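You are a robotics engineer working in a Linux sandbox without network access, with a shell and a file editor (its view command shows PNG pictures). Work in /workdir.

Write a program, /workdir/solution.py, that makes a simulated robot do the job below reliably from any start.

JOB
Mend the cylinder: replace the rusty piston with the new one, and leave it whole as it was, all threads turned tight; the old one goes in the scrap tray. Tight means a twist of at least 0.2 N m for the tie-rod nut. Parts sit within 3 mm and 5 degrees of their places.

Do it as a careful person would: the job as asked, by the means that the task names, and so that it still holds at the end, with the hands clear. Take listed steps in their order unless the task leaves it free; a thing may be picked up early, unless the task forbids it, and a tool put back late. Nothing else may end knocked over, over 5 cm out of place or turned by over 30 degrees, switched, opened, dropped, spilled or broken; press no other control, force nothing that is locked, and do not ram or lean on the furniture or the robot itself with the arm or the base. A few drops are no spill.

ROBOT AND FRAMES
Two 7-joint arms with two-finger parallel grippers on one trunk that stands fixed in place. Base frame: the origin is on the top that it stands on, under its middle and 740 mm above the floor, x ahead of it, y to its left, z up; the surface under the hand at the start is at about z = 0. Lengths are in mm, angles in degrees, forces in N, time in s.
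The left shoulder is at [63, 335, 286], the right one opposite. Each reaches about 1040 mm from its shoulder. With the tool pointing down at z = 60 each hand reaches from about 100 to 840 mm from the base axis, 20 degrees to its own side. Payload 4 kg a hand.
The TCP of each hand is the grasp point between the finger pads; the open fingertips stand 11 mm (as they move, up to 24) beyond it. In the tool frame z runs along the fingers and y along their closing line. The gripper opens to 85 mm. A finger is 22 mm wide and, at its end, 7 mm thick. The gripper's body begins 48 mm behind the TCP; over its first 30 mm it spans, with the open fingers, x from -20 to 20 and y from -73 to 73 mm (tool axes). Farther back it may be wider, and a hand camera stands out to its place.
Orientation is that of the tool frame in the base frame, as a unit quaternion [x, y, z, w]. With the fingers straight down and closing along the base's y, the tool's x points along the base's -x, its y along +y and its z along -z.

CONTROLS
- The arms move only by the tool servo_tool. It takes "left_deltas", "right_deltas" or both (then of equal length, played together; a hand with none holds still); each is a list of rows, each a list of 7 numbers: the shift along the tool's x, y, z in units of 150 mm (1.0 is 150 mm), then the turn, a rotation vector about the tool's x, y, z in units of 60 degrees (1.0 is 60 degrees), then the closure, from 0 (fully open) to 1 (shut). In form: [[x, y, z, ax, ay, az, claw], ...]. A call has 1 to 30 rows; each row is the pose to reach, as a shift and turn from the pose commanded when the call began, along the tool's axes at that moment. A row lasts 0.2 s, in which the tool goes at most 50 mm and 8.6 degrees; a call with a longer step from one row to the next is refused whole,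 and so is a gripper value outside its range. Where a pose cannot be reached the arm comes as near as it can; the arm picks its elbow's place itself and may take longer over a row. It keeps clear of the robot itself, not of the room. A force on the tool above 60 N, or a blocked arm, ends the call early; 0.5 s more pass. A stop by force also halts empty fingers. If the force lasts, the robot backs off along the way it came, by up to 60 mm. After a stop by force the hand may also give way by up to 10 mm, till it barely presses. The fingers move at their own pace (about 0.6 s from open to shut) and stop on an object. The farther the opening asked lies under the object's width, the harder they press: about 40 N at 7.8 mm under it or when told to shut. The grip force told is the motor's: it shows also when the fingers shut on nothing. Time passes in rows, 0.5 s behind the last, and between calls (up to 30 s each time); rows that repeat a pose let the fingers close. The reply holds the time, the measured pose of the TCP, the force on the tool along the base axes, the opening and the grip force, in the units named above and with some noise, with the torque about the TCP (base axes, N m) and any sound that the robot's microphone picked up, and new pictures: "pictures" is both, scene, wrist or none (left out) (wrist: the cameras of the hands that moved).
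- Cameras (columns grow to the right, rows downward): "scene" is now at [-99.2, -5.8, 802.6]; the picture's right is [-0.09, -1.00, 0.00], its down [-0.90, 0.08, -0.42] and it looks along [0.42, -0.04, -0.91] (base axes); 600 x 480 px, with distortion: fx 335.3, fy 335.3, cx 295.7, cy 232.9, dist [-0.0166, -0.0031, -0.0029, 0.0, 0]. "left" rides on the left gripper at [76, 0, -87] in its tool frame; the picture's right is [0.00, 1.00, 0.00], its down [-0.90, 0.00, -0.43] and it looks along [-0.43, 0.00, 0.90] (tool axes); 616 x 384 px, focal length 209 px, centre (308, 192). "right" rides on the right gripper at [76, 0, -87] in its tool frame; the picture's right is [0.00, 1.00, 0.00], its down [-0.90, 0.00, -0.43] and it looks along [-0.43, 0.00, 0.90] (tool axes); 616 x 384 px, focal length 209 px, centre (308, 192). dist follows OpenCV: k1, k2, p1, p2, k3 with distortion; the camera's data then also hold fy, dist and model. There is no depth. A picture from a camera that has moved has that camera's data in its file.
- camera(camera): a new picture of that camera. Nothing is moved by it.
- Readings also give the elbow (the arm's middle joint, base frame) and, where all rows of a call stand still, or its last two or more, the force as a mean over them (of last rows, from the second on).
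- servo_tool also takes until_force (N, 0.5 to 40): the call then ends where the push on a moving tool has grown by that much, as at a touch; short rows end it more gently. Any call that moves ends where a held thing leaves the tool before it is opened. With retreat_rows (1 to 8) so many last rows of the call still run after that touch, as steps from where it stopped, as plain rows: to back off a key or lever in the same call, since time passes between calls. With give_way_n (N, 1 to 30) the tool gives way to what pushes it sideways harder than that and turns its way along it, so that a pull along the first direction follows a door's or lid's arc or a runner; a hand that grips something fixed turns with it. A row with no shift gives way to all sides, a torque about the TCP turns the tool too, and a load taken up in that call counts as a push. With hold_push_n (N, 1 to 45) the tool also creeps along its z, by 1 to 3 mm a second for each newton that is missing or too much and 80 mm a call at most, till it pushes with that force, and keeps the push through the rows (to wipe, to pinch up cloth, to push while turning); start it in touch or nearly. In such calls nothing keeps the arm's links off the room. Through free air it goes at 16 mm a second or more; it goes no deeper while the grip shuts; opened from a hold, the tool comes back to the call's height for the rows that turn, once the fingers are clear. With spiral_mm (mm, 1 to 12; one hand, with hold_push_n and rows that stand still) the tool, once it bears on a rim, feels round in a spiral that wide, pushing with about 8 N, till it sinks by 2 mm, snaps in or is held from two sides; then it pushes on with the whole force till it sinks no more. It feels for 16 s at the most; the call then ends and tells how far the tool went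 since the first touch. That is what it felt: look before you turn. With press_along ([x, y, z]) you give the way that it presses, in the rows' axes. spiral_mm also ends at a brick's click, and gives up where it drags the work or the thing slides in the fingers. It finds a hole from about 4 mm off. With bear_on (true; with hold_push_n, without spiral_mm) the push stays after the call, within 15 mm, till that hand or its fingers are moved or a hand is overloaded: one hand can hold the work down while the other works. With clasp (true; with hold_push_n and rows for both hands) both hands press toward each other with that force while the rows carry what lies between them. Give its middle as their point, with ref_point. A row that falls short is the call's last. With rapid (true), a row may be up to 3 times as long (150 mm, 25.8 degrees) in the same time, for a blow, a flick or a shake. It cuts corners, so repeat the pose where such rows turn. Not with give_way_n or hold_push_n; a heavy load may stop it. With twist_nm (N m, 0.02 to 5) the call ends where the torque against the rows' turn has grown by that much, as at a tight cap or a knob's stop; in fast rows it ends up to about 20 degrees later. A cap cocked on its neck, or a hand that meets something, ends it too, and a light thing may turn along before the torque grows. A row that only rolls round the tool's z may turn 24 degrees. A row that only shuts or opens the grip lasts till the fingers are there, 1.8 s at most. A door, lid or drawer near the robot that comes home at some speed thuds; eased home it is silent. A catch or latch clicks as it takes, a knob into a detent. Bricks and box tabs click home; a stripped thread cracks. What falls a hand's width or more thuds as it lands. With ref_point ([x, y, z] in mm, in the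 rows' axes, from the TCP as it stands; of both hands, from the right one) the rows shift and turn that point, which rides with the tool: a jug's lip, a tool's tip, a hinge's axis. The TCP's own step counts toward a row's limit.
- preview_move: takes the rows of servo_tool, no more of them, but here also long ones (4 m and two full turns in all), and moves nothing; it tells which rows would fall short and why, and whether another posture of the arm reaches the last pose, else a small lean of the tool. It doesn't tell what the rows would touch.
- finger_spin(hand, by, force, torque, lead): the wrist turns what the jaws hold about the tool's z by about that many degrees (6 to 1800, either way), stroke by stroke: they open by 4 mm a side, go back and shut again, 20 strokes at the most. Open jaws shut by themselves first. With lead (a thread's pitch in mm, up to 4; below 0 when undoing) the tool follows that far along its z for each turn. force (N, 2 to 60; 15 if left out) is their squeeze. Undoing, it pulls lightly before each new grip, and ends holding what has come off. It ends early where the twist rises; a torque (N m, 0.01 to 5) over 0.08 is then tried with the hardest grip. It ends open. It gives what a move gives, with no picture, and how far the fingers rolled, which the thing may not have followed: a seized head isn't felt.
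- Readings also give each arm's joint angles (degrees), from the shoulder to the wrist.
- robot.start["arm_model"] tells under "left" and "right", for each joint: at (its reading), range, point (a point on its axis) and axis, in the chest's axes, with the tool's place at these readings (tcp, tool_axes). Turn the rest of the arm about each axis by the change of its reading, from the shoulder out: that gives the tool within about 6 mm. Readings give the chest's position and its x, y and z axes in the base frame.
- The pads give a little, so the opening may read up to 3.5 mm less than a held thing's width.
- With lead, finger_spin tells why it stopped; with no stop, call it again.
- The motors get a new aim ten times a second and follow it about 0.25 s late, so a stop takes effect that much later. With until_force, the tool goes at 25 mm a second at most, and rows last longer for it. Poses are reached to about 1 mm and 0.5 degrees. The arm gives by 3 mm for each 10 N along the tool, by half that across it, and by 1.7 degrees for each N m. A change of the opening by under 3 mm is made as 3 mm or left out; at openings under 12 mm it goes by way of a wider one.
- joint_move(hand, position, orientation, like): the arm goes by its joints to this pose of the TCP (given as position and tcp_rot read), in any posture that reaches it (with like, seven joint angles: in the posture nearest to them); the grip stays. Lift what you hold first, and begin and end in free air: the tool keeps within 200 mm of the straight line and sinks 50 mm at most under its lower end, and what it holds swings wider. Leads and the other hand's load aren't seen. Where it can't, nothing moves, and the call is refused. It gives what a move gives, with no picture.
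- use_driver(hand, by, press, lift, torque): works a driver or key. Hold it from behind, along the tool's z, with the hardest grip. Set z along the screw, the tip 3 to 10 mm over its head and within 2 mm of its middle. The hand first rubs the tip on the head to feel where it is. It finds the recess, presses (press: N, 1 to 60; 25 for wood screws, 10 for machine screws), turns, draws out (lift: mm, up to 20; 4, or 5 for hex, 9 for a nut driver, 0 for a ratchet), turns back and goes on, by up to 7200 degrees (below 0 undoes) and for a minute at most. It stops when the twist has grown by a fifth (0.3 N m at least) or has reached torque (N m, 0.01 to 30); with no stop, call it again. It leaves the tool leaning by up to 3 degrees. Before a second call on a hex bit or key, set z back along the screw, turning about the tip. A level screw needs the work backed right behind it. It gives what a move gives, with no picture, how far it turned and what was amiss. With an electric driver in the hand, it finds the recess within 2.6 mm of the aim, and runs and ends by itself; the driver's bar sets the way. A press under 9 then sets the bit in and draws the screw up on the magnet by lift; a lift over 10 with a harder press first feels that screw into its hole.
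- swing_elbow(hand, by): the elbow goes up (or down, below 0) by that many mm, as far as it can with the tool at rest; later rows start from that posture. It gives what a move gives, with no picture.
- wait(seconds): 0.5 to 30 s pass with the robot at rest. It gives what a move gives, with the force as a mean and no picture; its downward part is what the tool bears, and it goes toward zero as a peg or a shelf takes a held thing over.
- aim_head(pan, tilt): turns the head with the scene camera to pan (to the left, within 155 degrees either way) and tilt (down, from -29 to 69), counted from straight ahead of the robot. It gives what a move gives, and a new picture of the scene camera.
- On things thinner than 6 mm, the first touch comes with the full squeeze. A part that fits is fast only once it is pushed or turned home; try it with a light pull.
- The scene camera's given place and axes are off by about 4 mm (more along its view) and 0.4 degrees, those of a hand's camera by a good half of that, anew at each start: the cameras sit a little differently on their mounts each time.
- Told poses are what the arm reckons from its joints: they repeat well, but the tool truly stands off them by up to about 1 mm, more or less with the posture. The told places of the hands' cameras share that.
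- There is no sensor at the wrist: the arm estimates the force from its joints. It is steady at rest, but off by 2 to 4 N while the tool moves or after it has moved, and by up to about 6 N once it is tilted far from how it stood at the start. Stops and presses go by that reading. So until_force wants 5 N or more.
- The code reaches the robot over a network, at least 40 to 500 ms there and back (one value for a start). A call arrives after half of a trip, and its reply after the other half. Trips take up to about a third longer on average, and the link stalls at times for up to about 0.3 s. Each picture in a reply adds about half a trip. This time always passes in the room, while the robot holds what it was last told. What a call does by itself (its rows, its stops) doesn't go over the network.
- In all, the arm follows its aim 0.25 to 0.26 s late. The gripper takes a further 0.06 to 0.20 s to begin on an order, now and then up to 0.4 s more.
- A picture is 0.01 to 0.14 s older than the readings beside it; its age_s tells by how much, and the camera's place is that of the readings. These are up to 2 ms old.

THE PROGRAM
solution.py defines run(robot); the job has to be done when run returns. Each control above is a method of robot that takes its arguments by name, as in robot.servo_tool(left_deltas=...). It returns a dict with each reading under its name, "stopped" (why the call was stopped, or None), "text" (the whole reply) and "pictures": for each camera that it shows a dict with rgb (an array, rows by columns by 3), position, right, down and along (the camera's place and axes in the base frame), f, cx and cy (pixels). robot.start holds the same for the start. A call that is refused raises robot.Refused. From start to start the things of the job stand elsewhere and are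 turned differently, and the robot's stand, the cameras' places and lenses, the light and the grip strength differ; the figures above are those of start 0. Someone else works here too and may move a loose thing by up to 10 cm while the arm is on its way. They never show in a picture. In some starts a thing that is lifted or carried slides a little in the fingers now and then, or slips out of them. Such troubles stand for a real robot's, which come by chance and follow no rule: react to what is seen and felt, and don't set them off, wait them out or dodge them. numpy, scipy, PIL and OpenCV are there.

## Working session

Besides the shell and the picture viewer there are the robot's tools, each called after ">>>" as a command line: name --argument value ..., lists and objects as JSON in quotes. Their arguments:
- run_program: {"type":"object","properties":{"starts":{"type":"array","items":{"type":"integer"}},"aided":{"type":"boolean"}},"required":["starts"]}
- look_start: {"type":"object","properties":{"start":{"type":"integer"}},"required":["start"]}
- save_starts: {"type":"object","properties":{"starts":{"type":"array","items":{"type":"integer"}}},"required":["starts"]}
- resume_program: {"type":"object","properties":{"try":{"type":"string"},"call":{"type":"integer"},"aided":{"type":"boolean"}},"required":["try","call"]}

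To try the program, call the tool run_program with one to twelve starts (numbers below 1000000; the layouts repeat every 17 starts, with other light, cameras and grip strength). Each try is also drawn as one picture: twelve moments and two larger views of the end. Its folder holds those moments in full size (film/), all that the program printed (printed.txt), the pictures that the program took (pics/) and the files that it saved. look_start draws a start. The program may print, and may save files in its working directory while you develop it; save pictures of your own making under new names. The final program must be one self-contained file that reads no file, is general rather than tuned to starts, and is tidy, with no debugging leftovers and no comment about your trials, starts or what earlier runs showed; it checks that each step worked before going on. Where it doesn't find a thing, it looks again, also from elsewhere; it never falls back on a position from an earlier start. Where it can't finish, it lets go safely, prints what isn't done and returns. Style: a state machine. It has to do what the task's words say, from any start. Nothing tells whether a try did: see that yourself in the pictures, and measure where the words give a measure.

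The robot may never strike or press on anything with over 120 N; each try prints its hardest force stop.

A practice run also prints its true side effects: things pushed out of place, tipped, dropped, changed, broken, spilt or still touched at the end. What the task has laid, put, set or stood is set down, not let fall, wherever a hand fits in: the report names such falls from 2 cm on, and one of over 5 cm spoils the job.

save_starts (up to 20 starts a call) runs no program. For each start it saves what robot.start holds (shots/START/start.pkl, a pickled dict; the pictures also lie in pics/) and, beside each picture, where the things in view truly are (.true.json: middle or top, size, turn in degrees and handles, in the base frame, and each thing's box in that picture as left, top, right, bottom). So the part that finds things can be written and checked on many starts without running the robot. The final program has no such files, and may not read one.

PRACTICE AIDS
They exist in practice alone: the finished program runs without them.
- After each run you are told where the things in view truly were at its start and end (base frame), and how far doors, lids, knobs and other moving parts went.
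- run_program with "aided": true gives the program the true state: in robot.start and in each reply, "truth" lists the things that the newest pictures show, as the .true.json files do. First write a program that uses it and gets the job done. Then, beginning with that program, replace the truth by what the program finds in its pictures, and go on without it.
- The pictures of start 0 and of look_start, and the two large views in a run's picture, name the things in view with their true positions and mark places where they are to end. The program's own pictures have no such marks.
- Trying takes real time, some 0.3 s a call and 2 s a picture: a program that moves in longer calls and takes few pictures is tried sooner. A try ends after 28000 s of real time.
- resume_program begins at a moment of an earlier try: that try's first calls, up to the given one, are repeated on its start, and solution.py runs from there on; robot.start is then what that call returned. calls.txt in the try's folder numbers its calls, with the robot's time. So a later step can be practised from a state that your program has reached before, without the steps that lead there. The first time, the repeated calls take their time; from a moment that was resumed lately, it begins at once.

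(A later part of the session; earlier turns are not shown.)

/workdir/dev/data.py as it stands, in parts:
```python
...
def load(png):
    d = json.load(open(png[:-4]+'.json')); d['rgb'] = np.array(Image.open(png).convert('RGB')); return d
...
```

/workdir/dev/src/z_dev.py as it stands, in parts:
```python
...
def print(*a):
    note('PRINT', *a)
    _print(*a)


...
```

```bash
cd /workdir; sed -n 300,600p dev/src/d_job.py
```

```text
        """Stands the held part on the bench or in the tray."""
        arm, part = self.arm, self.held
        self.carry_to(pose)
        arm.slide(pose.z + 45)
        if arm.feel(pose.z + 14, 5, 9) or not arm.feel(pose.z - 12):
            raise Hindered(f'the {part.name} did not come to stand')
        if part.kind is HEAD:
            part.port = arm.pose.heading - self.askew
        self.let_go(place, pose.z - part.kind.grip)

    def insert(self, pose, mouth, deep):
        """Lowers the held part onto the cylinder, trying round about if it stays higher than deep."""
        arm = self.arm
        for shift in [(0, 0), (1.2, 0), (-1.2, 0), (0, 1.2), (0, -1.2), (2.4, 0), (-2.4, 0)]:
            over = Pose(at(pose.point[:2] + turned(shift, pose.heading), mouth + 5), pose.heading, pose.tilt)
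            arm.slide(over.z)
            arm.settle(over, .45)
            touched = arm.feel(pose.z - 6)
            if touched and arm.pose.z > deep:
                touched = arm.feel(pose.z - 6, 1, 10)
            if touched and arm.pose.z < deep:
                return
            mouth = max(mouth, arm.pose.z) if arm.pose.z < mouth + 3 else arm.pose.z
        raise Hindered(f'the {self.held.name} does not go on')

    # ------------------------------------------------------------ turning nuts

    def roll_to(self, nut, heading, undone, opening):
        """The steps that roll the hand about a nut's axis."""
        start = nut.grasp(self.arm.aim.heading, nut.undone)
        poses = [start] + line(start, nut.grasp(heading, undone), turn=7.5 if nut.tilt else 13.)
        return [(pose, opening) for pose in poses]

    def regrip(self, nut, heading):
        arm = self.arm
        if abs(arm.aim.heading - heading) > 2:
            steps = self.roll_to(nut, heading, nut.undone, NUT.width + 9)
            arm.play([(steps[0][0], arm.opening)] + steps + steps[-1:])
        self.close_on(nut)

    def wind(self, nut, heading, **options):
        """Turns the gripped nut with the hand to a heading. Gives whether it met a twist."""
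        arm, start = self.arm, self.arm.aim.heading
        stopped = arm.play(self.roll_to(nut, heading, nut.undone + heading - start, arm.opening), **options)
        nut.undone += arm.aim.heading - start
        return stopped

    def caught(self):
        """Whether the thread holds the gripped nut against a light pull."""
        return self.arm.feel(self.arm.aim.z + 8, 1.5)

    def tighten(self, nut):
        """Turns a nut on as hard as the pads can. Gives whether it then withstands a fresh grip."""
        self.regrip(nut, nut.high)
        self.wind(nut, nut.high - 75, twist_nm=3 * TIGHT)
        self.regrip(nut, nut.high)
        return self.wind(nut, nut.high - 35, twist_nm=TIGHT)

    # ------------------------------------------------------------ the states

    def survey(self):
        """Clears the view and finds the cylinder, the tray and the new piston roughly."""
        for arm in sorted(self.arms, key=lambda a: -a.side * a.pose.point[1]):
            arm.park()
        self.arm = None
        pan, tilt = [(0, 69), (0, 55), (40, 65), (-40, 65)][self.failures % 4]
        scene = View(self.robot.aim_head(pan=pan, tilt=tilt)['pictures']['scene'])
        views = self.overviews = [scene] + [arm.look() for arm in self.arms]
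        for arm, view in zip(self.arms, views[1:]):
            arm.glare = (np.min(view.picture['rgb'], -1) > 235).mean()
        self.guesses = [xy for view in views for xy in cylinder_guesses(view)]
        self.tray = next((tray for tray in map(tray_outline, views) if tray is not None), None)
        pistons = piston_guesses(views)
        if not self.guesses or not pistons or self.tray is None:
            raise Hindered('the cylinder, the new piston and the tray are not all in sight')
        self.new = Part('new piston', PISTON, Place.BENCH, pistons[0], 0.)

    def measure(self):
        """Looks at the cylinder from several sides, to place it exactly and to true the hand's camera."""
        guess = self.guesses.pop(0)

        def strain(arm):
            def tilt(xy, z):
                return next((abs(t) for t in TILTS if arm.reaches(arm.rolled(at(xy, z), 0, t))), 60)
            return (3 * max(tilt(xy, NUT.seat + NUT.grip) for xy in guess + 50 * unit(np.arange(0, 360, 45)))
                    + tilt(self.tray.mean(0), PISTON.grip) + tilt(self.new.xy, PISTON.grip)
                    + abs(span(guess, arm.base) - 420) / 30 + 300 * arm.glare)

        self.use(min(self.arms, key=strain))
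        arm = self.arm
        overview = self.look_from(guess, 320)
        seen = overview and sight_tie_nuts(overview, guess)
        if not seen:
            raise Hindered('the cylinder is not there')
        arm.straighten()
        views = [self.look_from(seen[0], 240)]
        for roll in (-120, -40, 40, 120):
            pose = arm.skirted(arm.rolled(at(seen[0], TRAVEL), roll), WIDE)
            if arm.can([pose], WIDE):
                arm.move(pose)
                views.append(arm.look())
        mount, centre, turn, misfit = calibrate(views, *seen)
        port = port_bearing([view.remounted(mount) for view in views], centre, turn, HEAD.seat)
        note('calibrated', mount, centre, turn, misfit, port)
        if misfit > .6 or port is None:
            raise Hindered('the cylinder does not look as it should')
        arm.mount, self.main, self.centre, self.turn, self.port = mount, arm, centre, turn, port
        self.nuts = [Nut('nut', NUT, Place.CYLINDER, xy, NUT.seat, rod=xy) for xy in corners(centre, turn)]
        self.head = Part('head', HEAD, Place.CYLINDER, centre, HEAD.seat, port)
        self.old = Part('rusty piston', PISTON, Place.CYLINDER, centre, PISTON.seat)
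        self.surveys = [Survey(view, centre, self.columns(), self.tray) for view in self.overviews + [overview]]

    def remove_nut(self):
        self.use(self.main)
        arm, nut = self.arm, next(nut for nut in self.nuts if nut.place is Place.CYLINDER)
        if self.head.spot is None:
            self.head.spot = self.plan(self.head, lambda pick: self.bench_puts(self.head, pick.tilt))[1].point[:2]
        if nut.low is None:
            self.plan_strokes(nut)
        put = next(self.bench_puts(nut, nut.tilt), None)
        if put is None:
            raise Hindered('there is no room for a nut')
        self.lower_round(nut, nut.grasp(nut.low, nut.undone), NUT.width + 9)
        while True:
            self.regrip(nut, nut.low)
            self.wind(nut, nut.high)
            if nut.undone > THREAD - 300 and not self.caught():
                break
            if nut.undone > THREAD + 1500:
                nut.undone = THREAD / 2
                raise Hindered('a nut does not come off')
        nut.undone = THREAD
        self.lift(nut, ROD_TOP + 12)
        self.put_down(put)

    def remove_head(self):
        self.use(self.main)
        pick, put = self.plan(self.head, lambda grasp: self.bench_puts(self.head, grasp.tilt))
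        self.lower_round(self.head, pick, HEAD.width + 13)
        self.close_on(self.head)
        self.askew = pick.heading - self.head.port
        self.lift(self.head, PISTON.seat + PISTON.height + 4)
        self.put_down(put)

    def scrap_piston(self):
        arm, old = self.arm, self.old
        if old.place is Place.CYLINDER:
            pick, put = self.plan(old, lambda grasp: self.tray_puts(grasp.tilt))
            self.lower_round(old, pick, PISTON.width + 20)
            self.close_on(old)
            self.lift(old, ROD_TOP + 4)
        else:
            put = self.fetch(old, lambda grasp: self.tray_puts(grasp.tilt))
        for _ in range(4):
            self.carry_to(put)
            tray = tray_outline(arm.look())
            if tray is None:
                raise Hindered('the tray is not where it was')
            note('tray depth', depth_inside(tray, put.point))
            self.tray = tray
            if depth_inside(tray, put.point) > PISTON.radius + 15:
                return self.put_down(put, Place.TRAY)
            put = next(self.tray_puts(put.tilt), put)
        raise Hindered('the piston can not be brought over the tray')

    def fit_piston(self):
        new = self.new
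        seated = PISTON.seat + PISTON.grip
        try:
            self.use(self.main)
            put = self.fetch(new, lambda grasp: self.reachable(self.poses_at(self.centre, seated, [grasp.tilt]), new))
        except OutOfReach:
            self.use(next(arm for arm in self.arms if arm is not self.main))
            return self.put_down(self.fetch(new, lambda grasp: self.bench_puts(new, grasp.tilt)))
        self.insert(self.bring_over(put), ROD_TOP + PISTON.grip, seated + 8)
        self.let_go(Place.CYLINDER, PISTON.seat)

    def fit_head(self):
        self.use(self.main)
        head, seated = self.head, HEAD.seat + HEAD.grip

        def puts(grasp):
            self.askew = grasp.heading - head.port
            return self.reachable([Pose(at(self.centre, seated), self.port + self.askew + 360 * k, grasp.tilt)
                                   for k in range(-2, 3)], head)

        put = self.bring_over(self.fetch(head, puts))
        self.insert(put, PISTON.seat + PISTON.height + HEAD.grip, seated + 5)
        self.let_go(Place.CYLINDER, HEAD.seat)
        head.port, head.spot = self.port, None

    def fit_nut(self):
        self.use(self.main)
        arm, nut = self.arm, min(self.nuts, key=lambda nut: nut.tightened)
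        start = nut.grasp(nut.high, nut.undone)
        if nut.place is Place.CYLINDER:
            self.lower_round(nut, start, NUT.width + 9)
            self.close_on(nut)
        else:
            self.fetch(nut, lambda grasp: [start], lambda: self.poses_at(nut.xy, nut.foot + NUT.grip, [nut.tilt]))
            self.insert(self.bring_over(start), ROD_TOP + NUT.grip, ROD_TOP + NUT.grip + 3)
        if nut.undone >= THREAD:
            self.take(nut)
            nut.undone = THREAD - 300
            self.wind(nut, nut.low)
            nut.undone += 300
            if not self.caught():
                nut.undone = THREAD
                raise Hindered('a nut does not take the thread')
            arm.load, self.held, nut.place, nut.xy, nut.foot = None, None, Place.CYLINDER, nut.rod, NUT.seat
        while True:
            self.regrip(nut, nut.high)
            if self.wind(nut, nut.low, twist_nm=TIGHT) and self.tighten(nut):
                break
            if nut.undone < -1000:
                nut.undone = 0.
                raise Hindered('a nut does not get tight')
        note('tight', nut.undone)
        nut.undone, nut.tightened = 0., nut.tightened + 1
        arm.grip(NUT.width + 9)
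        arm.slide(TRAVEL)

    def inspect(self):
        self.use(self.main)
        view = self.look_from(self.centre, TRAVEL + 20)
        note('nuts', [span(xy, corners(self.centre, self.turn)).min() for xy in sight_nuts(view, self.centre, NUT.seat, 60)])
        view = self.look_from(self.old.xy, 200)
        note('old', self.old.xy, self.sight(self.old, view, self.old.xy, TRAY_FLOOR, 60))
        self.inspected = True

    def search(self):
        """Looks for a part that was dropped or moved, first where it was last and then round about."""
        part = next(part for part in self.parts if part.place is Place.LOST)
        for shift in [(0, 0), *(110 * unit(np.arange(0, 360, 90)))]:
            near = part.xy + shift
            view = self.look_from(near, 220)
            for place, foot in [(Place.CYLINDER, part.kind.seat + 8 * (part.kind is NUT)), (Place.BENCH, 0.)]:
                seen = view and self.sight(part, view, near, foot, 110)
                if seen and (place is Place.BENCH or span(seen[0], getattr(part, 'rod', self.centre)) < 4):
                    part.place, part.foot, (part.xy, part.port) = place, foot, seen
                    return
        raise Hindered(f'the {part.name} is not to be found')

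    # ------------------------------------------------------------ the machine

    def next_state(self):
        if self.main is None:
            return State.MEASURE if self.guesses and self.new else State.SURVEY
        if any(part.place is Place.LOST for part in self.parts):
            return State.SEARCH
        if self.new.place is not Place.CYLINDER:
            if any(nut.place is Place.CYLINDER for nut in self.nuts):
                return State.REMOVE_NUT
            if self.head.place is Place.CYLINDER:
                return State.REMOVE_HEAD
        if self.old.place is not Place.TRAY:
            return State.SCRAP_PISTON
        if self.new.place is not Place.CYLINDER:
            return State.FIT_PISTON
        if self.head.place is not Place.CYLINDER:
            return State.FIT_HEAD
        if any(nut.tightened < 2 for nut in self.nuts):
            return State.FIT_NUT
        return State.DONE if self.inspected else State.INSPECT

    def recover(self):
        """Leaves the hand empty and clear of the work."""
        arm, part = self.arm, self.held
        if arm is None:
            return
        if part and arm.load:
            arm.rise(CARRY + part.kind.grip)
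            self.put_down(next(self.bench_puts(part, round(arm.aim.tilt))))
        elif part:
            self.held, part.place, part.xy = None, Place.LOST, arm.pose.point[:2]
        arm.grip(max(arm.width + 9, arm.opening))
        arm.rise(TRAVEL)

    def run(self):
        state, troubled = State.SURVEY, False
        while state is not State.DONE and self.failures < 10:
            note('STATE', state.name)
            try:
                if troubled:
                    self.recover()
                else:
                    getattr(self, state.name.lower())()
                troubled = False
            except (Hindered, Dropped, self.robot.Refused) as trouble:
                print(f'{state.name}: {trouble}')
                self.failures, troubled = self.failures + 1, True
            state = self.next_state()
        if self.arm:
            self.arm.park()
        print('The cylinder is mended.' if state is State.DONE else f'Not done: {state.name}')


def run(robot):
    Job(robot).run()
```

```bash
cd /workdir; cat dev/ed.py dev/sm.sh dev/lg.sh dev/exp.sh dev/offline.py dev/mock.py; cat /tmp/e2.py; cat /tmp/lie2.py /tmp/lie3.py; ls runs
```

```text
class F:
    def __init__(s,name): s.p='/workdir/dev/src/'+name; s.s=open(s.p).read()
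    def rep(s,a,b):
        assert s.s.count(a)==1,(s.s.count(a),a); s.s=s.s.replace(a,b); return s
    def between(s,a,b,new):
        assert s.s.count(a)==1,(s.s.count(a),a)
        i=s.s.index(a); j=s.s.index(b,i+len(a)) if b else len(s.s); s.s=s.s[:i]+new+s.s[j:]; return s
    def __enter__(s): return s
    def __exit__(s,e,*a):
        if e is None: open(s.p,'w').write(s.s)
#!/bin/bash
# sm.sh batch : the notes of each run
for r in /workdir/runs/$1_*; do echo "== $(basename $r) L$(( ${r##*start} % 17 ))"; grep '^#' $r/log.txt | sed -E 's/^# //; s/STATE (REMOVE_|FIT_)?//; s/calibrated \[[^]]*\] \[[^]]*\] [^ ]* /cal /; s/PRINT [A-Z_]*:/!!/; s/(\.[0-9])[0-9]+/\1/g; s/np.float64//g; s/  */ /g; s/\[ /[/g; s/\[\[/[/; s/\]\]/]/; s/SURVEY|MEASURE//' | tr '\n' ' ' | cut -c1-${W:-900}; echo; done
#!/bin/bash
# lg.sh run from to [q] : log lines of calls from..to
awk -v a=$2 -v b=$3 '/^[0-9]/{n=$1} n>=a&&n<=b' $1/log.txt | sed -E 's/servo ([lr]) /\1/; s/stopped in row ([0-9]+) \((left|right) hand\): the (torque|force).*/STOP\1 \3/; s/until_force/uf/; s/twist_nm/tw/; s/; scrap tray.*//; s/ t0;/;/g; s/\.0\b//g; s/camera camera=/cam /' | if [ -z "$4" ]; then sed -E 's/ q( -?[0-9]+){7}//'; else cat; fi | cut -c1-${W:-230}
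#!/bin/bash
# exp.sh file : solution = library + dev tail + experiment(robot) from file
cd /workdir/dev/src; cat a_head.py b_see.py b_lie.py c_arm.py d_job.py z_dev.py > /workdir/solution.py
cat >> /workdir/solution.py <<'F'

def _run(robot):
    if 'arm_model' not in robot.start:
        robot.start = dict(robot.start, arm_model={'left': {'point': [[60., 330.]]}, 'right': {'point': [[60., -330.]]}})
    experiment(robot)
F
cat $1 >> /workdir/solution.py; python3 -m py_compile /workdir/solution.py; rm -rf /workdir/__pycache__
import sys, pickle, time; sys.path.insert(0,'/workdir/dev')
from data import *
src=''.join(open('/workdir/dev/src/'+f).read() for f in ('a_head.py','b_see.py','b_lie.py','c_arm.py','d_job.py'))
import types
S=types.ModuleType('S'); sys.modules['S']=S; S.note=lambda *a:None; exec(compile(src,'sol','exec'),S.__dict__)
np.set_printoptions(precision=2, suppress=True, linewidth=200)
import cv2
def views(run):
    """call number -> (View, truth, file)"""
    f=[p for p in pics(run) if not os.path.basename(p).startswith('000')]
    L=[json.loads(l) for l in open(run+'/truth.jsonl')]
    cams=[l for l in L if 'cam' in l]; poses={l['n']:l for l in L if 'pose' in l}
    assert len(f)==len(cams),(len(f),len(cams))
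    out={}
    for p,c in zip(f,cams):
        out[c['n']]=(p,c['truth'],poses.get(c['n']))
    return out
def view(entry):
    p,T,q=entry
    if q is None: return S.View(load(p))
    v=np.array(q['pose']); d=load(p); d['position']=q.get('position',d['position']); return S.View(d,np.array(q['mount']),S.Pose(v[:3],*v[3:]),q['width'])
def tr(entry,name): return [t for t in entry[1] if name in t['name']]
exec(open('/workdir/dev/offline.py').read())
class Mock:
    class Refused(Exception): pass
    def __init__(s): s.start=pickle.load(open('/workdir/shots/100/start.pkl','rb')); s.n=0
    def preview_move(s,**k): s.n+=1; return dict(text='ok')
def mockjob(run,main=None):
    V=views(run); k=[k for k in sorted(V) if 'scene' in V[k][0]][0]
    T=V[k][1]; j=S.Job(Mock()); j.scene=view(V[k])
    g=lambda n:[np.array(t.get('centre',t.get('top')),float) for t in T if n in t['name']]
    j.centre=np.mean(g('nut'),0)[:2]; j.turn=0.; j.port=180.
    j.tray=S.tray_outline(j.scene)
    j.nuts=[S.Nut('nut',S.NUT,S.Place.CYLINDER,xy,S.NUT.seat,rod=xy) for xy in S.corners(j.centre,0)]
    j.head=S.Part('head',S.HEAD,S.Place.CYLINDER,j.centre,S.HEAD.seat,180. if j.centre[0]>180 else 0.)
    j.port=j.head.port
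    j.old=S.Part('rusty piston',S.PISTON,S.Place.CYLINDER,j.centre,S.PISTON.seat)
    j.new=S.Part('new piston',S.PISTON,S.Place.BENCH,g('new')[0][:2],0.) if g('new') else None
    return j
def mocked(run):
    j=mockjob(run); V=views(run); ks=sorted(V)
    j.overviews=[view(V[k]) for k in ks[:4]]
    if j.new is None:
        j.new=S.Part('new piston',S.PISTON,S.Place.BENCH,S.piston_guesses(j.overviews[:3])[0],0.)
    j.arm=j.main=j.arms[int('right' in V[ks[3]][0])]
    j.surveys=[S.Survey(v,j.centre,j.columns(),j.tray) for v in j.overviews]
    return j

def experiment(robot):
    rng = np.random.default_rng(int(abs(robot.start['left_position'][0] * 1000 + robot.start['pictures']['left']['rgb'].sum())))
    job = Job(robot)
    known = {}

    def truth_near(kind, xy):
        for z in (260, 330):
            job.look_from(job.arm.skirted(job.arm.rolled(at(xy, z)), 66).point, z)
            T = robot.camera(camera=job.arm.name)['truth']
            name = {NUT: 'nut', HEAD: 'head', PISTON: kind.name[:3]}[kind.kind]
            T = [t for t in T if name in t['name'] and not (kind.kind is NUT and (span(t['centre'], corners(job.centre, job.turn)).min() < 3 and 107 < t['centre'][2] < 109
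                 or any(span(t['centre'], k) < 3 for k in known.values())))]
            if T:
                return min(T, key=lambda t: span(t['centre'], xy))

    def drop(pose, place=None):
        arm, part = job.arm, job.held
        goal = pose.on_level(CARRY + part.kind.grip)
        arm.aim = arm.pose
        poses = arm.arc(arm.pose, goal, arm.opening, 35, 7.5)
        k = rng.integers(0, len(poses))
        arm.load = None
        try:
            arm.play([(p, arm.opening if i < k else part.kind.width + 15) for i, p in enumerate(poses)] + [(goal, part.kind.width + 15)] * 6)
        except Dropped:
            pass
        xy = poses[min(k + 2, len(poses) - 1)].point[:2]
        t = truth_near(part, xy)
        note('DROP', part.name, 'from cyl', int(span(xy, job.centre)), 'ran', t and int(span(t['centre'], xy)), t and t['centre'], t and t.get('tilt'))
        job.held, part.place, part.foot = None, Place.BENCH, 0.
        part.xy = np.array(t['centre'][:2], float) if t else xy
        known[id(part)] = part.xy

    job.put_down = drop
    job.survey(); job.measure()
    for _ in range(4):
        job.remove_nut()
    def piston():
        drop(job.fetch(job.new, lambda g: job.reachable(job.poses_at(job.centre, 97, [g.tilt]), job.new)))
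    def old():
        pick, put = job.plan(job.old, lambda grasp: job.tray_puts(grasp.tilt))
        job.lower_round(job.old, pick, 36); job.close_on(job.old); job.lift(job.old, ROD_TOP + 4); drop(put)
    for step in (job.remove_head, old, piston):
        try:
            step()
        except (Hindered, Dropped) as e:
            note('ERR', e); job.arm.grip(60); job.arm.rise(200)
    for part in job.parts:
        for z in (220, 150 if part.kind is NUT else 190):
            try:
                job.look_from(part.xy + rng.normal(0, 25 if z > 200 else 5, 2), z + 40 * (span(part.xy, job.centre) < 110 and z < 200), rolls=[rng.uniform(-120, 120), 0, -60, 60])
            except Hindered as e:
                note('ERR', e)
    job.arm.park(); robot.camera(camera='scene')
exec(open('/workdir/dev/offline.py').read())
import glob, dataclasses
D=[]
for run in sorted(glob.glob('runs/022_*')):
    V=views(run); ks=[k for k in sorted(V) if V[k][2]][-14:]; near={}
    for k in ks:
        v=view(V[k])
        for t in tr(V[k],'nut'):
            c=np.array(t['centre'],float)
            if t['tilt']>5 and S.span(c,v.pose.point)<130 and not v.behind_fingers(c[None])[0] and c[0]!=401: near.setdefault(tuple(c),[]).append((S.span(c,v.pose.point)+v.pose.z,v,t))
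    for c,L in near.items():
        L.sort(key=lambda x:x[0])
        if len(L)>=2: D.append((run[-2:],np.array(c),L[0][2]['tilt'],[x[1] for x in L[:3]]))
def test(verbose=False,rad=12):
    S.edge_marks.cache_clear(); R=[]
    for name,c,tilt,W in D:
        G=S.fallen_guesses(W[0],S.NUT,S.patch(c+.7,rad,2.6),2); E=[S.Edges(v,.5) for v in W]
        r=sorted((S.refine(E,S.NUT,*g,(0,8)) for g in G[:8]),key=lambda r:-r[0])
        ok=lambda x:S.span(x[1],c)<3.5 and abs(S.lean_of(x[2])-tilt)<22
        good=max([x[0] for x in r if ok(x)],default=0); best=next((x for x in r if ok(x)),r[0])
        bad=max([x[0] for x in r if S.span(x[1],c)>6 or x[2]@best[2]<.7],default=0)
        R.append((good,bad,S.span(best[1],c),abs(S.lean_of(best[2])-tilt)))
        if verbose: print(name,tilt,len(W),np.round(R[-1],2))
    R=np.array(R); return 'good %.3f margin %.3f min %.2f wins %d/%d err %.1f lean %.1f'%(R[:,0].mean(),(R[:,0]-R[:,1]).mean(),(R[:,0]-R[:,1]).min(),(R[:,0]>R[:,1]).sum(),len(R),np.median(R[:,2]),np.mean(R[:,3].clip(0,22)))
if __name__=='__main__':
    print(test(True))
    for k,vals in dict(STREAK=(0.01,.8),EPS=(.02,.045),PRIOR=(.05,1.)).items():
        o=getattr(S,k)
        for x in vals: setattr(S,k,x); print(k,x,test(),flush=True)
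        setattr(S,k,o)
    for h,r in ((15,7.2),(16,7.2),(17,7.5),(16,8.3)):
        object.__setattr__(S.NUT,'drums',((0,h,r),(h,28,12.4))); print(h,r,test(),flush=True)
exec(open('/workdir/dev/offline.py').read())
import glob
from multiprocessing import Pool
name=sys.argv[1]; kind={'nut':S.NUT,'piston':S.PISTON,'head':S.HEAD}[name]
for a in sys.argv[2:]: setattr(S,a.split('=')[0],float(a.split('=')[1]))
def one(run):
    V=views(run); ks=[k for k in sorted(V) if V[k][2]][-14:]; out=[]; done=set()
    for k in ks:
        v=view(V[k])
        if v.pose.z<200: continue
        for t in tr(V[k],name):
            c=np.array(t['centre'],float)
            if (t['tilt']<5 and name=='nut') or S.span(c,v.pose.point)>120 or v.behind_fingers(c[None])[0] or tuple(c) in done or c[0]==401 or c[2]>100: continue
            done.add(tuple(c)); xy=S.patch(v.pose.point,140,1.5+kind.height/25); t0=time.time()
            for o in V[k][1]:
                if o is not t and 'tray' not in o['name']: xy=xy[S.span(xy,o['centre'])>(18 if 'nut' in o['name'] else 55)]
            lv=2 if c[2]<60 else 56
            G=S.fallen_guesses(v,kind,xy[S.within_reach(xy)],lv); E=[S.Edges(v,.5)]
            r=sorted((S.refine(E,kind,*g,(0,8) if lv==2 else (36,76)) for g in G),key=lambda r:-r[0])
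            good=[x for x in r if S.span(x[1],c)<(10 if name=='nut' else 20)]; bad=[x for x in r if S.span(x[1],c)>(15 if name=='nut' else 35)]
            out.append('%s t%d true %s | clutter %s | %.0fs'%(run[-2:],t['tilt'],good and '%.2f d%.0f lean %d'%(good[0][0],S.span(good[0][1],c),S.lean_of(good[0][2])),' '.join('%.2f'%x[0] for x in bad[:3])+(' at %s l%d'%(bad[0][1][:2].round(),S.lean_of(bad[0][2])) if bad else ''),time.time()-t0))
    return out
with Pool(2) as p:
    for o in p.map(one,sorted(glob.glob('runs/022_*'))):
        if o: print('\n'.join(o))
002_start0
003_start0
004_start0
005_start0
006_start0
007_start0
008_start0
009_start0
010_start0
011_start19
011_start28
012_start19
013_start34
013_start35
013_start36
013_start37
013_start38
013_start39
013_start40
013_start41
013_start42
014_start43
014_start44
014_start45
014_start46
014_start47
014_start48
014_start49
014_start50
015_start51
015_start53
015_start54
016_start51
017_start55
017_start56
017_start57
017_start58
017_start59
017_start60
017_start61
017_start62
017_start63
017_start64
017_start65
017_start66
018_start55
019_start68
019_start69
019_start70
019_start71
019_start73
019_start74
019_start75
019_start76
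019_start77
019_start78
019_start79
019_start80
021_start0
022_start68
022_start69
022_start74
022_start75
022_start81
022_start82
022_start83
022_start84
```

View /workdir/start0/pics/000_scene.png

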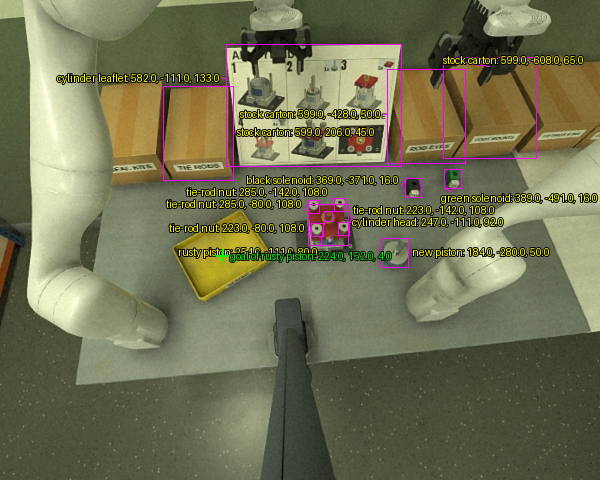

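```bash
cd /workdir; ls runs/022_start68 runs/022_start68/pics | head -60; W=1500 dev/sm.sh 022; nproc
```

```text
runs/022_start68:
calls.txt
film
film.png
log.txt
pics
printed.txt
solution.py
truth.jsonl

runs/022_start68/pics:
000_left.json
000_left.png
000_right.json
000_right.png
000_scene.json
000_scene.png
007_scene.json
007_scene.png
008_left.json
008_left.png
009_right.json
009_right.png
013_left.json
013_left.png
017_left.json
017_left.png
021_left.json
021_left.png
025_left.json
025_left.png
028_left.json
028_left.png
032_left.json
032_left.png
092_left.json
092_left.png
093_left.json
093_left.png
144_left.json
144_left.png
145_left.json
145_left.png
192_left.json
192_left.png
193_left.json
193_left.png
240_left.json
240_left.png
241_left.json
241_left.png
254_left.json
254_left.png
255_left.json
255_left.png
267_left.json
267_left.png
268_left.json
268_left.png
273_left.json
== 022_start68 L0
cal 0.1 179.8 DROP nut from cyl 85 ran 11 [330.0, -113.0, 14.0] 0 DROP nut from cyl 89 ran 11 [326.0, -145.0, 14.0] 0 DROP nut from cyl 82 ran 24 [312.0, -130.0, 33.0] 55 DROP nut from cyl 66 ran 7 [320.0, -144.0, 12.0] 90 DROP head from cyl 170 ran 128 [500.0, 57.0, 18.0] 0 DROP rusty piston from cyl 260 ran 5 [218.0, 143.0, 54.0] 0 DROP new piston from cyl 0 ran 97 [232.0, -206.0, 55.0] 12 

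== 022_start69 L1
cal 0.1 179.9 DROP nut from cyl 103 ran 12 [331.0, -112.0, 14.0] 0 DROP nut from cyl 139 ran 13 [175.0, -61.0, 14.0] 0 DROP nut from cyl 161 ran 9 [367.0, -59.0, 14.0] 0 DROP nut from cyl 103 ran 18 [234.0, -78.0, 14.0] 0 DROP head from cyl 192 ran 63 [124.0, -172.0, 18.0] 0 DROP rusty piston from cyl 185 ran 68 [300.0, -40.0, 50.0] 0 DROP new piston from cyl 65 ran 113 [213.0, -333.0, 50.0] 0 

== 022_start74 L6
cal 0.1 -179.9 DROP nut from cyl 77 ran 17 [283.0, 91.0, 14.0] 180 DROP nut from cyl 30 ran 143 [104.0, 145.0, 11.0] 74 DROP nut from cyl 147 ran 65 [245.0, 151.0, 11.0] 75 DROP nut from cyl 99 ran 30 [274.0, 65.0, 14.0] 0 DROP head from cyl 134 ran 17 [272.0, -57.0, 18.0] 180 DROP rusty piston from cyl 251 ran 62 [237.0, 347.0, 26.0] 107 DROP new piston from cyl 32 ran 187 [77.0, -140.0, 22.0] 107 

== 022_start75 L7
cal 0.1 -179.9 DROP nut from cyl 89 ran 83 [236.0, 61.0, 11.0] 75 DROP nut from cyl 80 ran 63 [218.0, -112.0, 108.0] 1 Traceback (most recent call last): || File "solution.py", line 1343, in run || _run(_Proxy(robot)) || ~~~~^^^^^^^^^^^^^^^ || File "solution.py", line 1389, in _run || experiment(robot) || ~~~~~~~~~~^^^^^^^ || File "solution.py", line 1427, in experiment || job.remove_nut() || ~~~~~~~~~~~~~~^^ || File "solution.py", line 1098, in remove_nut || self.lower_round(nut, nut.grasp(nut.low, nut.undone), NUT.width + 9) || ~~~~~~~~~~~~~~~~^^^^^^^^^^^^^^^^^^^^^^^^^^^^^^^^^^^^^^^^^^^^^^^^^^^^ || File "solution.py", line 914, in lower_round || raise Hindered(f'the fingers met something on the way to the {part.name}') || <run_path>.Hindered: the fingers met something on the way to the nut ||  

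== 022_start81 L13
cal 0.0 -179.8 DROP nut from cyl 283 ran 55 [262.0, 79.0, 12.0] 90 DROP nut from cyl 307 ran 23 [315.0, 104.0, 14.0] 0 DROP nut from cyl 217 ran 37 [287.0, -1.0, 14.0] 0 DROP nut from cyl 356 ran 88 [401.0, 131.0, 11.0] 74 DROP head from cyl 128 ran 99 [-21.0, -179.0, 18.0] 180 DROP rusty piston from cyl 233 ran 35 [167.0, 34.0, 54.0] 0 DROP new piston from cyl 97 ran 98 [226.0, -355.0, 50.0] 0 

== 022_start82 L14
cal 0.1 -179.9 DROP nut from cyl 103 ran 52 [368.0, -47.0, 14.0] 180 DROP nut from cyl 96 ran 261 [364.0, 225.0, 12.0] 90 DROP nut from cyl 49 ran 112 [285.0, 45.0, 14.0] 180 DROP nut from cyl 102 ran 142 [324.0, -16.0, 11.0] 74 DROP head from cyl 186 ran 19 [93.0, -161.0, 18.0] 0 DROP rusty piston from cyl 245 ran 70 [263.0, 201.0, 26.0] 107 DROP new piston from cyl 27 ran 318 [251.0, -457.0, 22.0] 107 Traceback (most recent call last): || File "solution.py", line 1343, in run || _run(_Proxy(robot)) || ~~~~^^^^^^^^^^^^^^^ || File "solution.py", line 1389, in _run || experiment(robot) || ~~~~~~~~~~^^^^^^^ || File "solution.py", line 1444, in experiment || job.arm.park(); robot.camera(camera='scene') || ~~~~~~~~~~~~^^ || File "solution.py", line 669, in park || self.move(*self.way(Pose(np.array([280., 540. * self.side, 390.]), 0.), 300), opening=85) || ~~~~~~~~~^^^^^^^^^^^^^^^^^^^^^^^^^^^^^^^^^^^^^^^^^^^^^^^^^^^^^^^^^^^^^^^^^^^^^^^^^^^^^^^^ || File "solution.py", line 607, in move || self.play([(pose, opening) for pose in poses[1:]) || ~~~~~~~~~^^^^^^^^^^^^^^^^^^^^^^^^^^^^^^^^^^^^^^^^^ || File "solution.py", line 595, in play || raise Hindered(stopped or 'the arm falls short') || <run_path>.Hindered: the arm falls short ||  

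== 022_start83 L15
cal 0.1 179.7 DROP nut from cyl 139 ran 3 [321.0, -81.0, 14.0] 0 DROP nut from cyl 139 ran 3 [326.0, 64.0, 14.0] 0 DROP nut from cyl 104 ran 118 [225.0, 200.0, 12.0] 90 DROP nut from cyl 150 ran 22 [273.0, 99.0, 14.0] 0 DROP head from cyl 181 ran 33 [225.0, -157.0, 18.0] 0 DROP rusty piston from cyl 335 ran 7 [230.0, 330.0, 54.0] 0 DROP new piston from cyl 0 ran 37 [193.0, -47.0, 87.0] 83 

== 022_start84 L16
cal 0.1 179.9 DROP nut from cyl 120 ran 126 [446.0, -33.0, 11.0] 75 DROP nut from cyl 139 ran 60 [323.0, 95.0, 14.0] 180 DROP nut from cyl 86 ran 149 [86.0, 154.0, 12.0] 90 DROP nut from cyl 19 ran 193 [250.0, 202.0, 18.0] 180 DROP head from cyl 90 ran 73 [276.0, -12.0, 138.0] 50 DROP rusty piston from cyl 256 ran 53 [282.0, 236.0, 26.0] 107 DROP new piston from cyl 31 ran 77 [281.0, -117.0, 50.0] 0 

2
```

```bash
cd /workdir; python3 - <<'E'
import pickle
s=pickle.load(open('shots/100/start.pkl','rb'))
print(s['arm_model']['left']['range'])
E
grep -n "STATE" runs/018_start55/log.txt | head -30; awk '/STATE SCRAP/{f=1} /STATE FIT_HEAD/{f=0} f' runs/018_start55/log.txt | grep -v preview | cut -c1-170 | head -40; ls runs/022_start74/pics | tail -32 | grep png | tr '\n' ' '
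```

```text
[[-175.0, 175.0], [-126.0, 126.0], [-175.0, 175.0], [2.0, 145.0], [-175.0, 175.0], [-117.0, 117.0], [-175.0, 175.0]]
1:# STATE SURVEY
12:# STATE MEASURE
40:# STATE REMOVE_NUT
88:# STATE REMOVE_NUT
132:# STATE REMOVE_NUT
179:# STATE REMOVE_NUT
230:# STATE REMOVE_HEAD
246:# STATE SCRAP_PISTON
264:# STATE FIT_PISTON
287:# STATE FIT_HEAD
311:# STATE FIT_NUT
372:# STATE FIT_NUT
432:# STATE FIT_NUT
493:# STATE FIT_NUT
566:# STATE FIT_NUT
582:# STATE FIT_NUT
598:# STATE FIT_NUT
613:# STATE FIT_NUT
640:# STATE INSPECT
# STATE SCRAP_PISTON
231 t607.4 servo l  n=13 o=36 p 254.3 -111.2 154.9 h-66.3 t-0.1 c-0.2 F -1.0 0.6 1.1 Mz 0.0 w 36.4 0.0 q 75 31 15 91 -9 58 8  
232 t610.6 servo l until_force=9 n=12 o=36 p 253.6 -111.7 96.4 h-66.3 t-0.1 c-0.3 F -1.0 0.8 1.2 Mz 0.09 w 36.4 0.0 q 75 36 15 95 -12 49 10  
233 t612.1 servo l  n=2 o=6 p 254.3 -112.1 97.2 h-66.3 t-0.1 c-0.2 F -1.8 0.5 1.1 Mz -0.01 w 15.8 43.1 q 75 36 15 95 -12 49 10  
234 t616.0 servo l until_force=20 n=16 o=6 p 254.9 -111.9 175.3 h-66.3 t-0.1 c-0.3 F -0.1 0.8 -2.5 Mz -0.19 w 15.8 42.9 q 76 30 16 89 -9 61 8  
235 t617.1 servo l  n=2 o=6 p 254.7 -111.4 215.1 h-66.4 t-0.1 c-0.2 F -0.8 1.8 -2.9 Mz -0.15 w 15.8 42.8 q 76 27 16 85 -8 67 7  
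236 t619.2 servo l  n=7 o=6 p 185.7 117.9 215.1 h-59.1 t0.1 c-0.1 F -0.2 2.5 -0.8 Mz -0.08 w 15.8 42.4 q 77 -3 17 125 1 57 -1  
237 camera camera=left
  T new 368,-108,50 y-109.0 t0; head 358,27,18 y-45.0 t0; nut 182,-232,14 y-171.0 t0; nut 99,-113,14 y178.0 t0; nut 135,-184,14 y99.0 t0; nut 40,-147,14 y-107.0 t0; rusty
# tray depth 72.29
238 t620.4 servo l  n=1 o=6 p 185.7 118.4 214.9 h-59.1 t-0.1 c-0.1 F 0.5 2.5 -2.3 Mz -0.09 w 15.8 42.7 q 77 -3 17 125 1 57 -1  
239 t622.2 servo l  n=5 o=6 p 185.8 117.9 116.0 h-59.1 t-0.0 c0.3 F -0.7 -0.4 -1.7 Mz 0.06 w 15.8 42.7 q 77 9 20 137 -5 33 6  
240 t624.3 servo l until_force=9 n=7 o=6 p 185.5 118.6 84.9 h-59.1 t-0.2 c0.3 F -1.2 1.6 -2.1 Mz -0.02 w 15.8 42.8 q 74 15 17 139 -9 25 11  
241 t627.0 servo l until_force=7.0 n=13 o=6 p 186.0 118.2 70.9 h-59.1 t-0.1 c0.1 F -0.8 1.5 -2.8 Mz 0.02 w 15.8 42.7 q 71 18 15 140 -12 22 13 stopped in row 10 (left hand
242 t628.3 servo l  n=2 o=26 p 186.0 118.2 71.0 h-59.1 t-0.1 c0.1 F -0.5 1.3 0.2 Mz 0.02 w 25.9 0.0 q 71 18 15 140 -12 22 13  
243 t629.6 servo l  n=3 o=26 p 186.1 118.1 129.8 h-59.1 t-0.1 c0.1 F -0.8 1.7 1.5 Mz -0.17 w 25.9 0.0 q 76 7 19 135 -4 37 5  
# STATE FIT_PISTON
246 t633.5 servo l  n=14 o=36 p 369.0 -115.2 189.5 h-15.4 t-0.1 c0.2 F -1.6 0.9 1.0 Mz 0.02 w 36.0 0.0 q 70 37 27 75 -17 71 -26  
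247 camera camera=left
  T new 368,-108,50 y-109.0 t0; head 358,27,18 y-45.0 t0; nut 182,-232,14 y-171.0 t0; nut 99,-113,14 y178.0 t0; nut 135,-184,14 y99.0 t0; nut 40,-147,14 y-107.0 t0; rusty
248 t635.0 servo l  n=2 o=36 p 370.1 -108.2 129.6 h-14.9 t0.0 c-0.2 F -0.2 1.7 2.8 Mz 0.13 w 36.0 0.2 q 69 40 26 82 -19 61 -24  
249 camera camera=left
  T new 368,-108,50 y-109.0 t0; head 358,27,18 y-45.0 t0; nut 182,-232,14 y-171.0 t0; nut 99,-113,14 y178.0 t0; nut 135,-184,14 y99.0 t0; nut 40,-147,14 y-107.0 t0; rusty
250 t636.2 servo l  n=1 o=36 p 369.1 -108.4 126.0 h-15.4 t-0.0 c0.1 F -0.3 -0.1 -0.2 Mz 0.0 w 36.0 0.0 q 69 40 25 82 -18 61 -24  
251 t639.4 servo l until_force=9 n=12 o=36 p 368.8 -108.4 67.4 h-15.4 t-0.1 c0.1 F -0.3 0.7 1.3 Mz 0.0 w 36.0 0.0 q 68 45 23 85 -20 53 -23  
252 t640.9 servo l  n=2 o=6 p 368.8 -108.3 67.8 h-15.4 t-0.0 c0.0 F -0.4 1.4 1.6 Mz -0.01 w 15.8 37.9 q 68 45 23 85 -20 53 -23  
253 t642.2 servo l until_force=20 n=3 o=6 p 368.5 -108.7 82.8 h-15.4 t-0.0 c0.1 F -0.8 2.3 -2.7 Mz -0.12 w 15.8 37.7 q 68 44 24 85 -20 55 -23  
254 t644.3 servo l  n=7 o=6 p 368.4 -108.6 215.4 h-15.4 t0.1 c0.0 F -0.9 1.3 -3.1 Mz -0.08 w 15.8 37.6 q 69 35 27 74 -16 73 -27  
255 t646.4 servo l  n=7 o=6 p 253.5 -111.7 215.5 h-65.8 t0.4 c0.1 F 1.5 1.5 -2.1 Mz -0.08 w 15.8 37.5 q 76 27 15 86 -7 67 6  
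256 camera camera=left
  T new 254,-111,197 y-159.0 t0; head 358,27,18 y-45.0 t0; nut 182,-232,14 y-171.0 t0; nut 99,-113,14 y178.0 t0; nut 135,-184,14 y99.0 t0; nut 40,-147,14 y-107.0 t0; rust
# hold [[ 0.47 -0.1 ]]
257 t647.8 servo l  n=2 o=6 p 254.5 -111.1 175.6 h-66.2 t0.2 c-0.0 F -1.4 1.0 -2.1 Mz 0.01 w 15.8 38.0 q 75 29 14 90 -8 60 7  
258 t654.5 servo l until_force=7.0 n=30 o=6 p 254.5 -111.5 116.7 h-66.2 t0.2 c-0.0 F -0.8 1.3 -1.1 Mz 0.06 w 15.8 37.3 q 75 34 14 94 -10 52 9  
259 t657.9 servo l until_force=7.0 n=13 o=6 p 254.3 -111.7 97.8 h-66.2 t0.1 c0.1 F -1.1 0.6 -1.2 Mz 0.13 w 15.8 37.5 q 75 35 13 96 -10 49 9 stopped in row 13 (left hand):
260 t659.2 servo l  n=2 o=26 p 254.4 -111.8 97.8 h-66.2 t0.2 c-0.0 F -1.5 1.2 1.0 Mz 0.11 w 25.9 0.1 q 75 35 13 96 -10 49 9  
261 t660.5 servo l  n=3 o=26 p 254.4 -111.8 155.4 h-66.2 t0.2 c-0.0 F -0.7 2.1 -0.4 Mz 0.01 w 25.9 0.0 q 75 31 14 91 -8 57 7  
281_right.png 284_right.png 287_right.png 290_right.png 293_right.png 296_right.png 299_right.png 302_right.png 305_right.png 308_right.png 312_right.png 315_right.png 318_right.png 321_right.png 324_right.png 327_scene.png 
```

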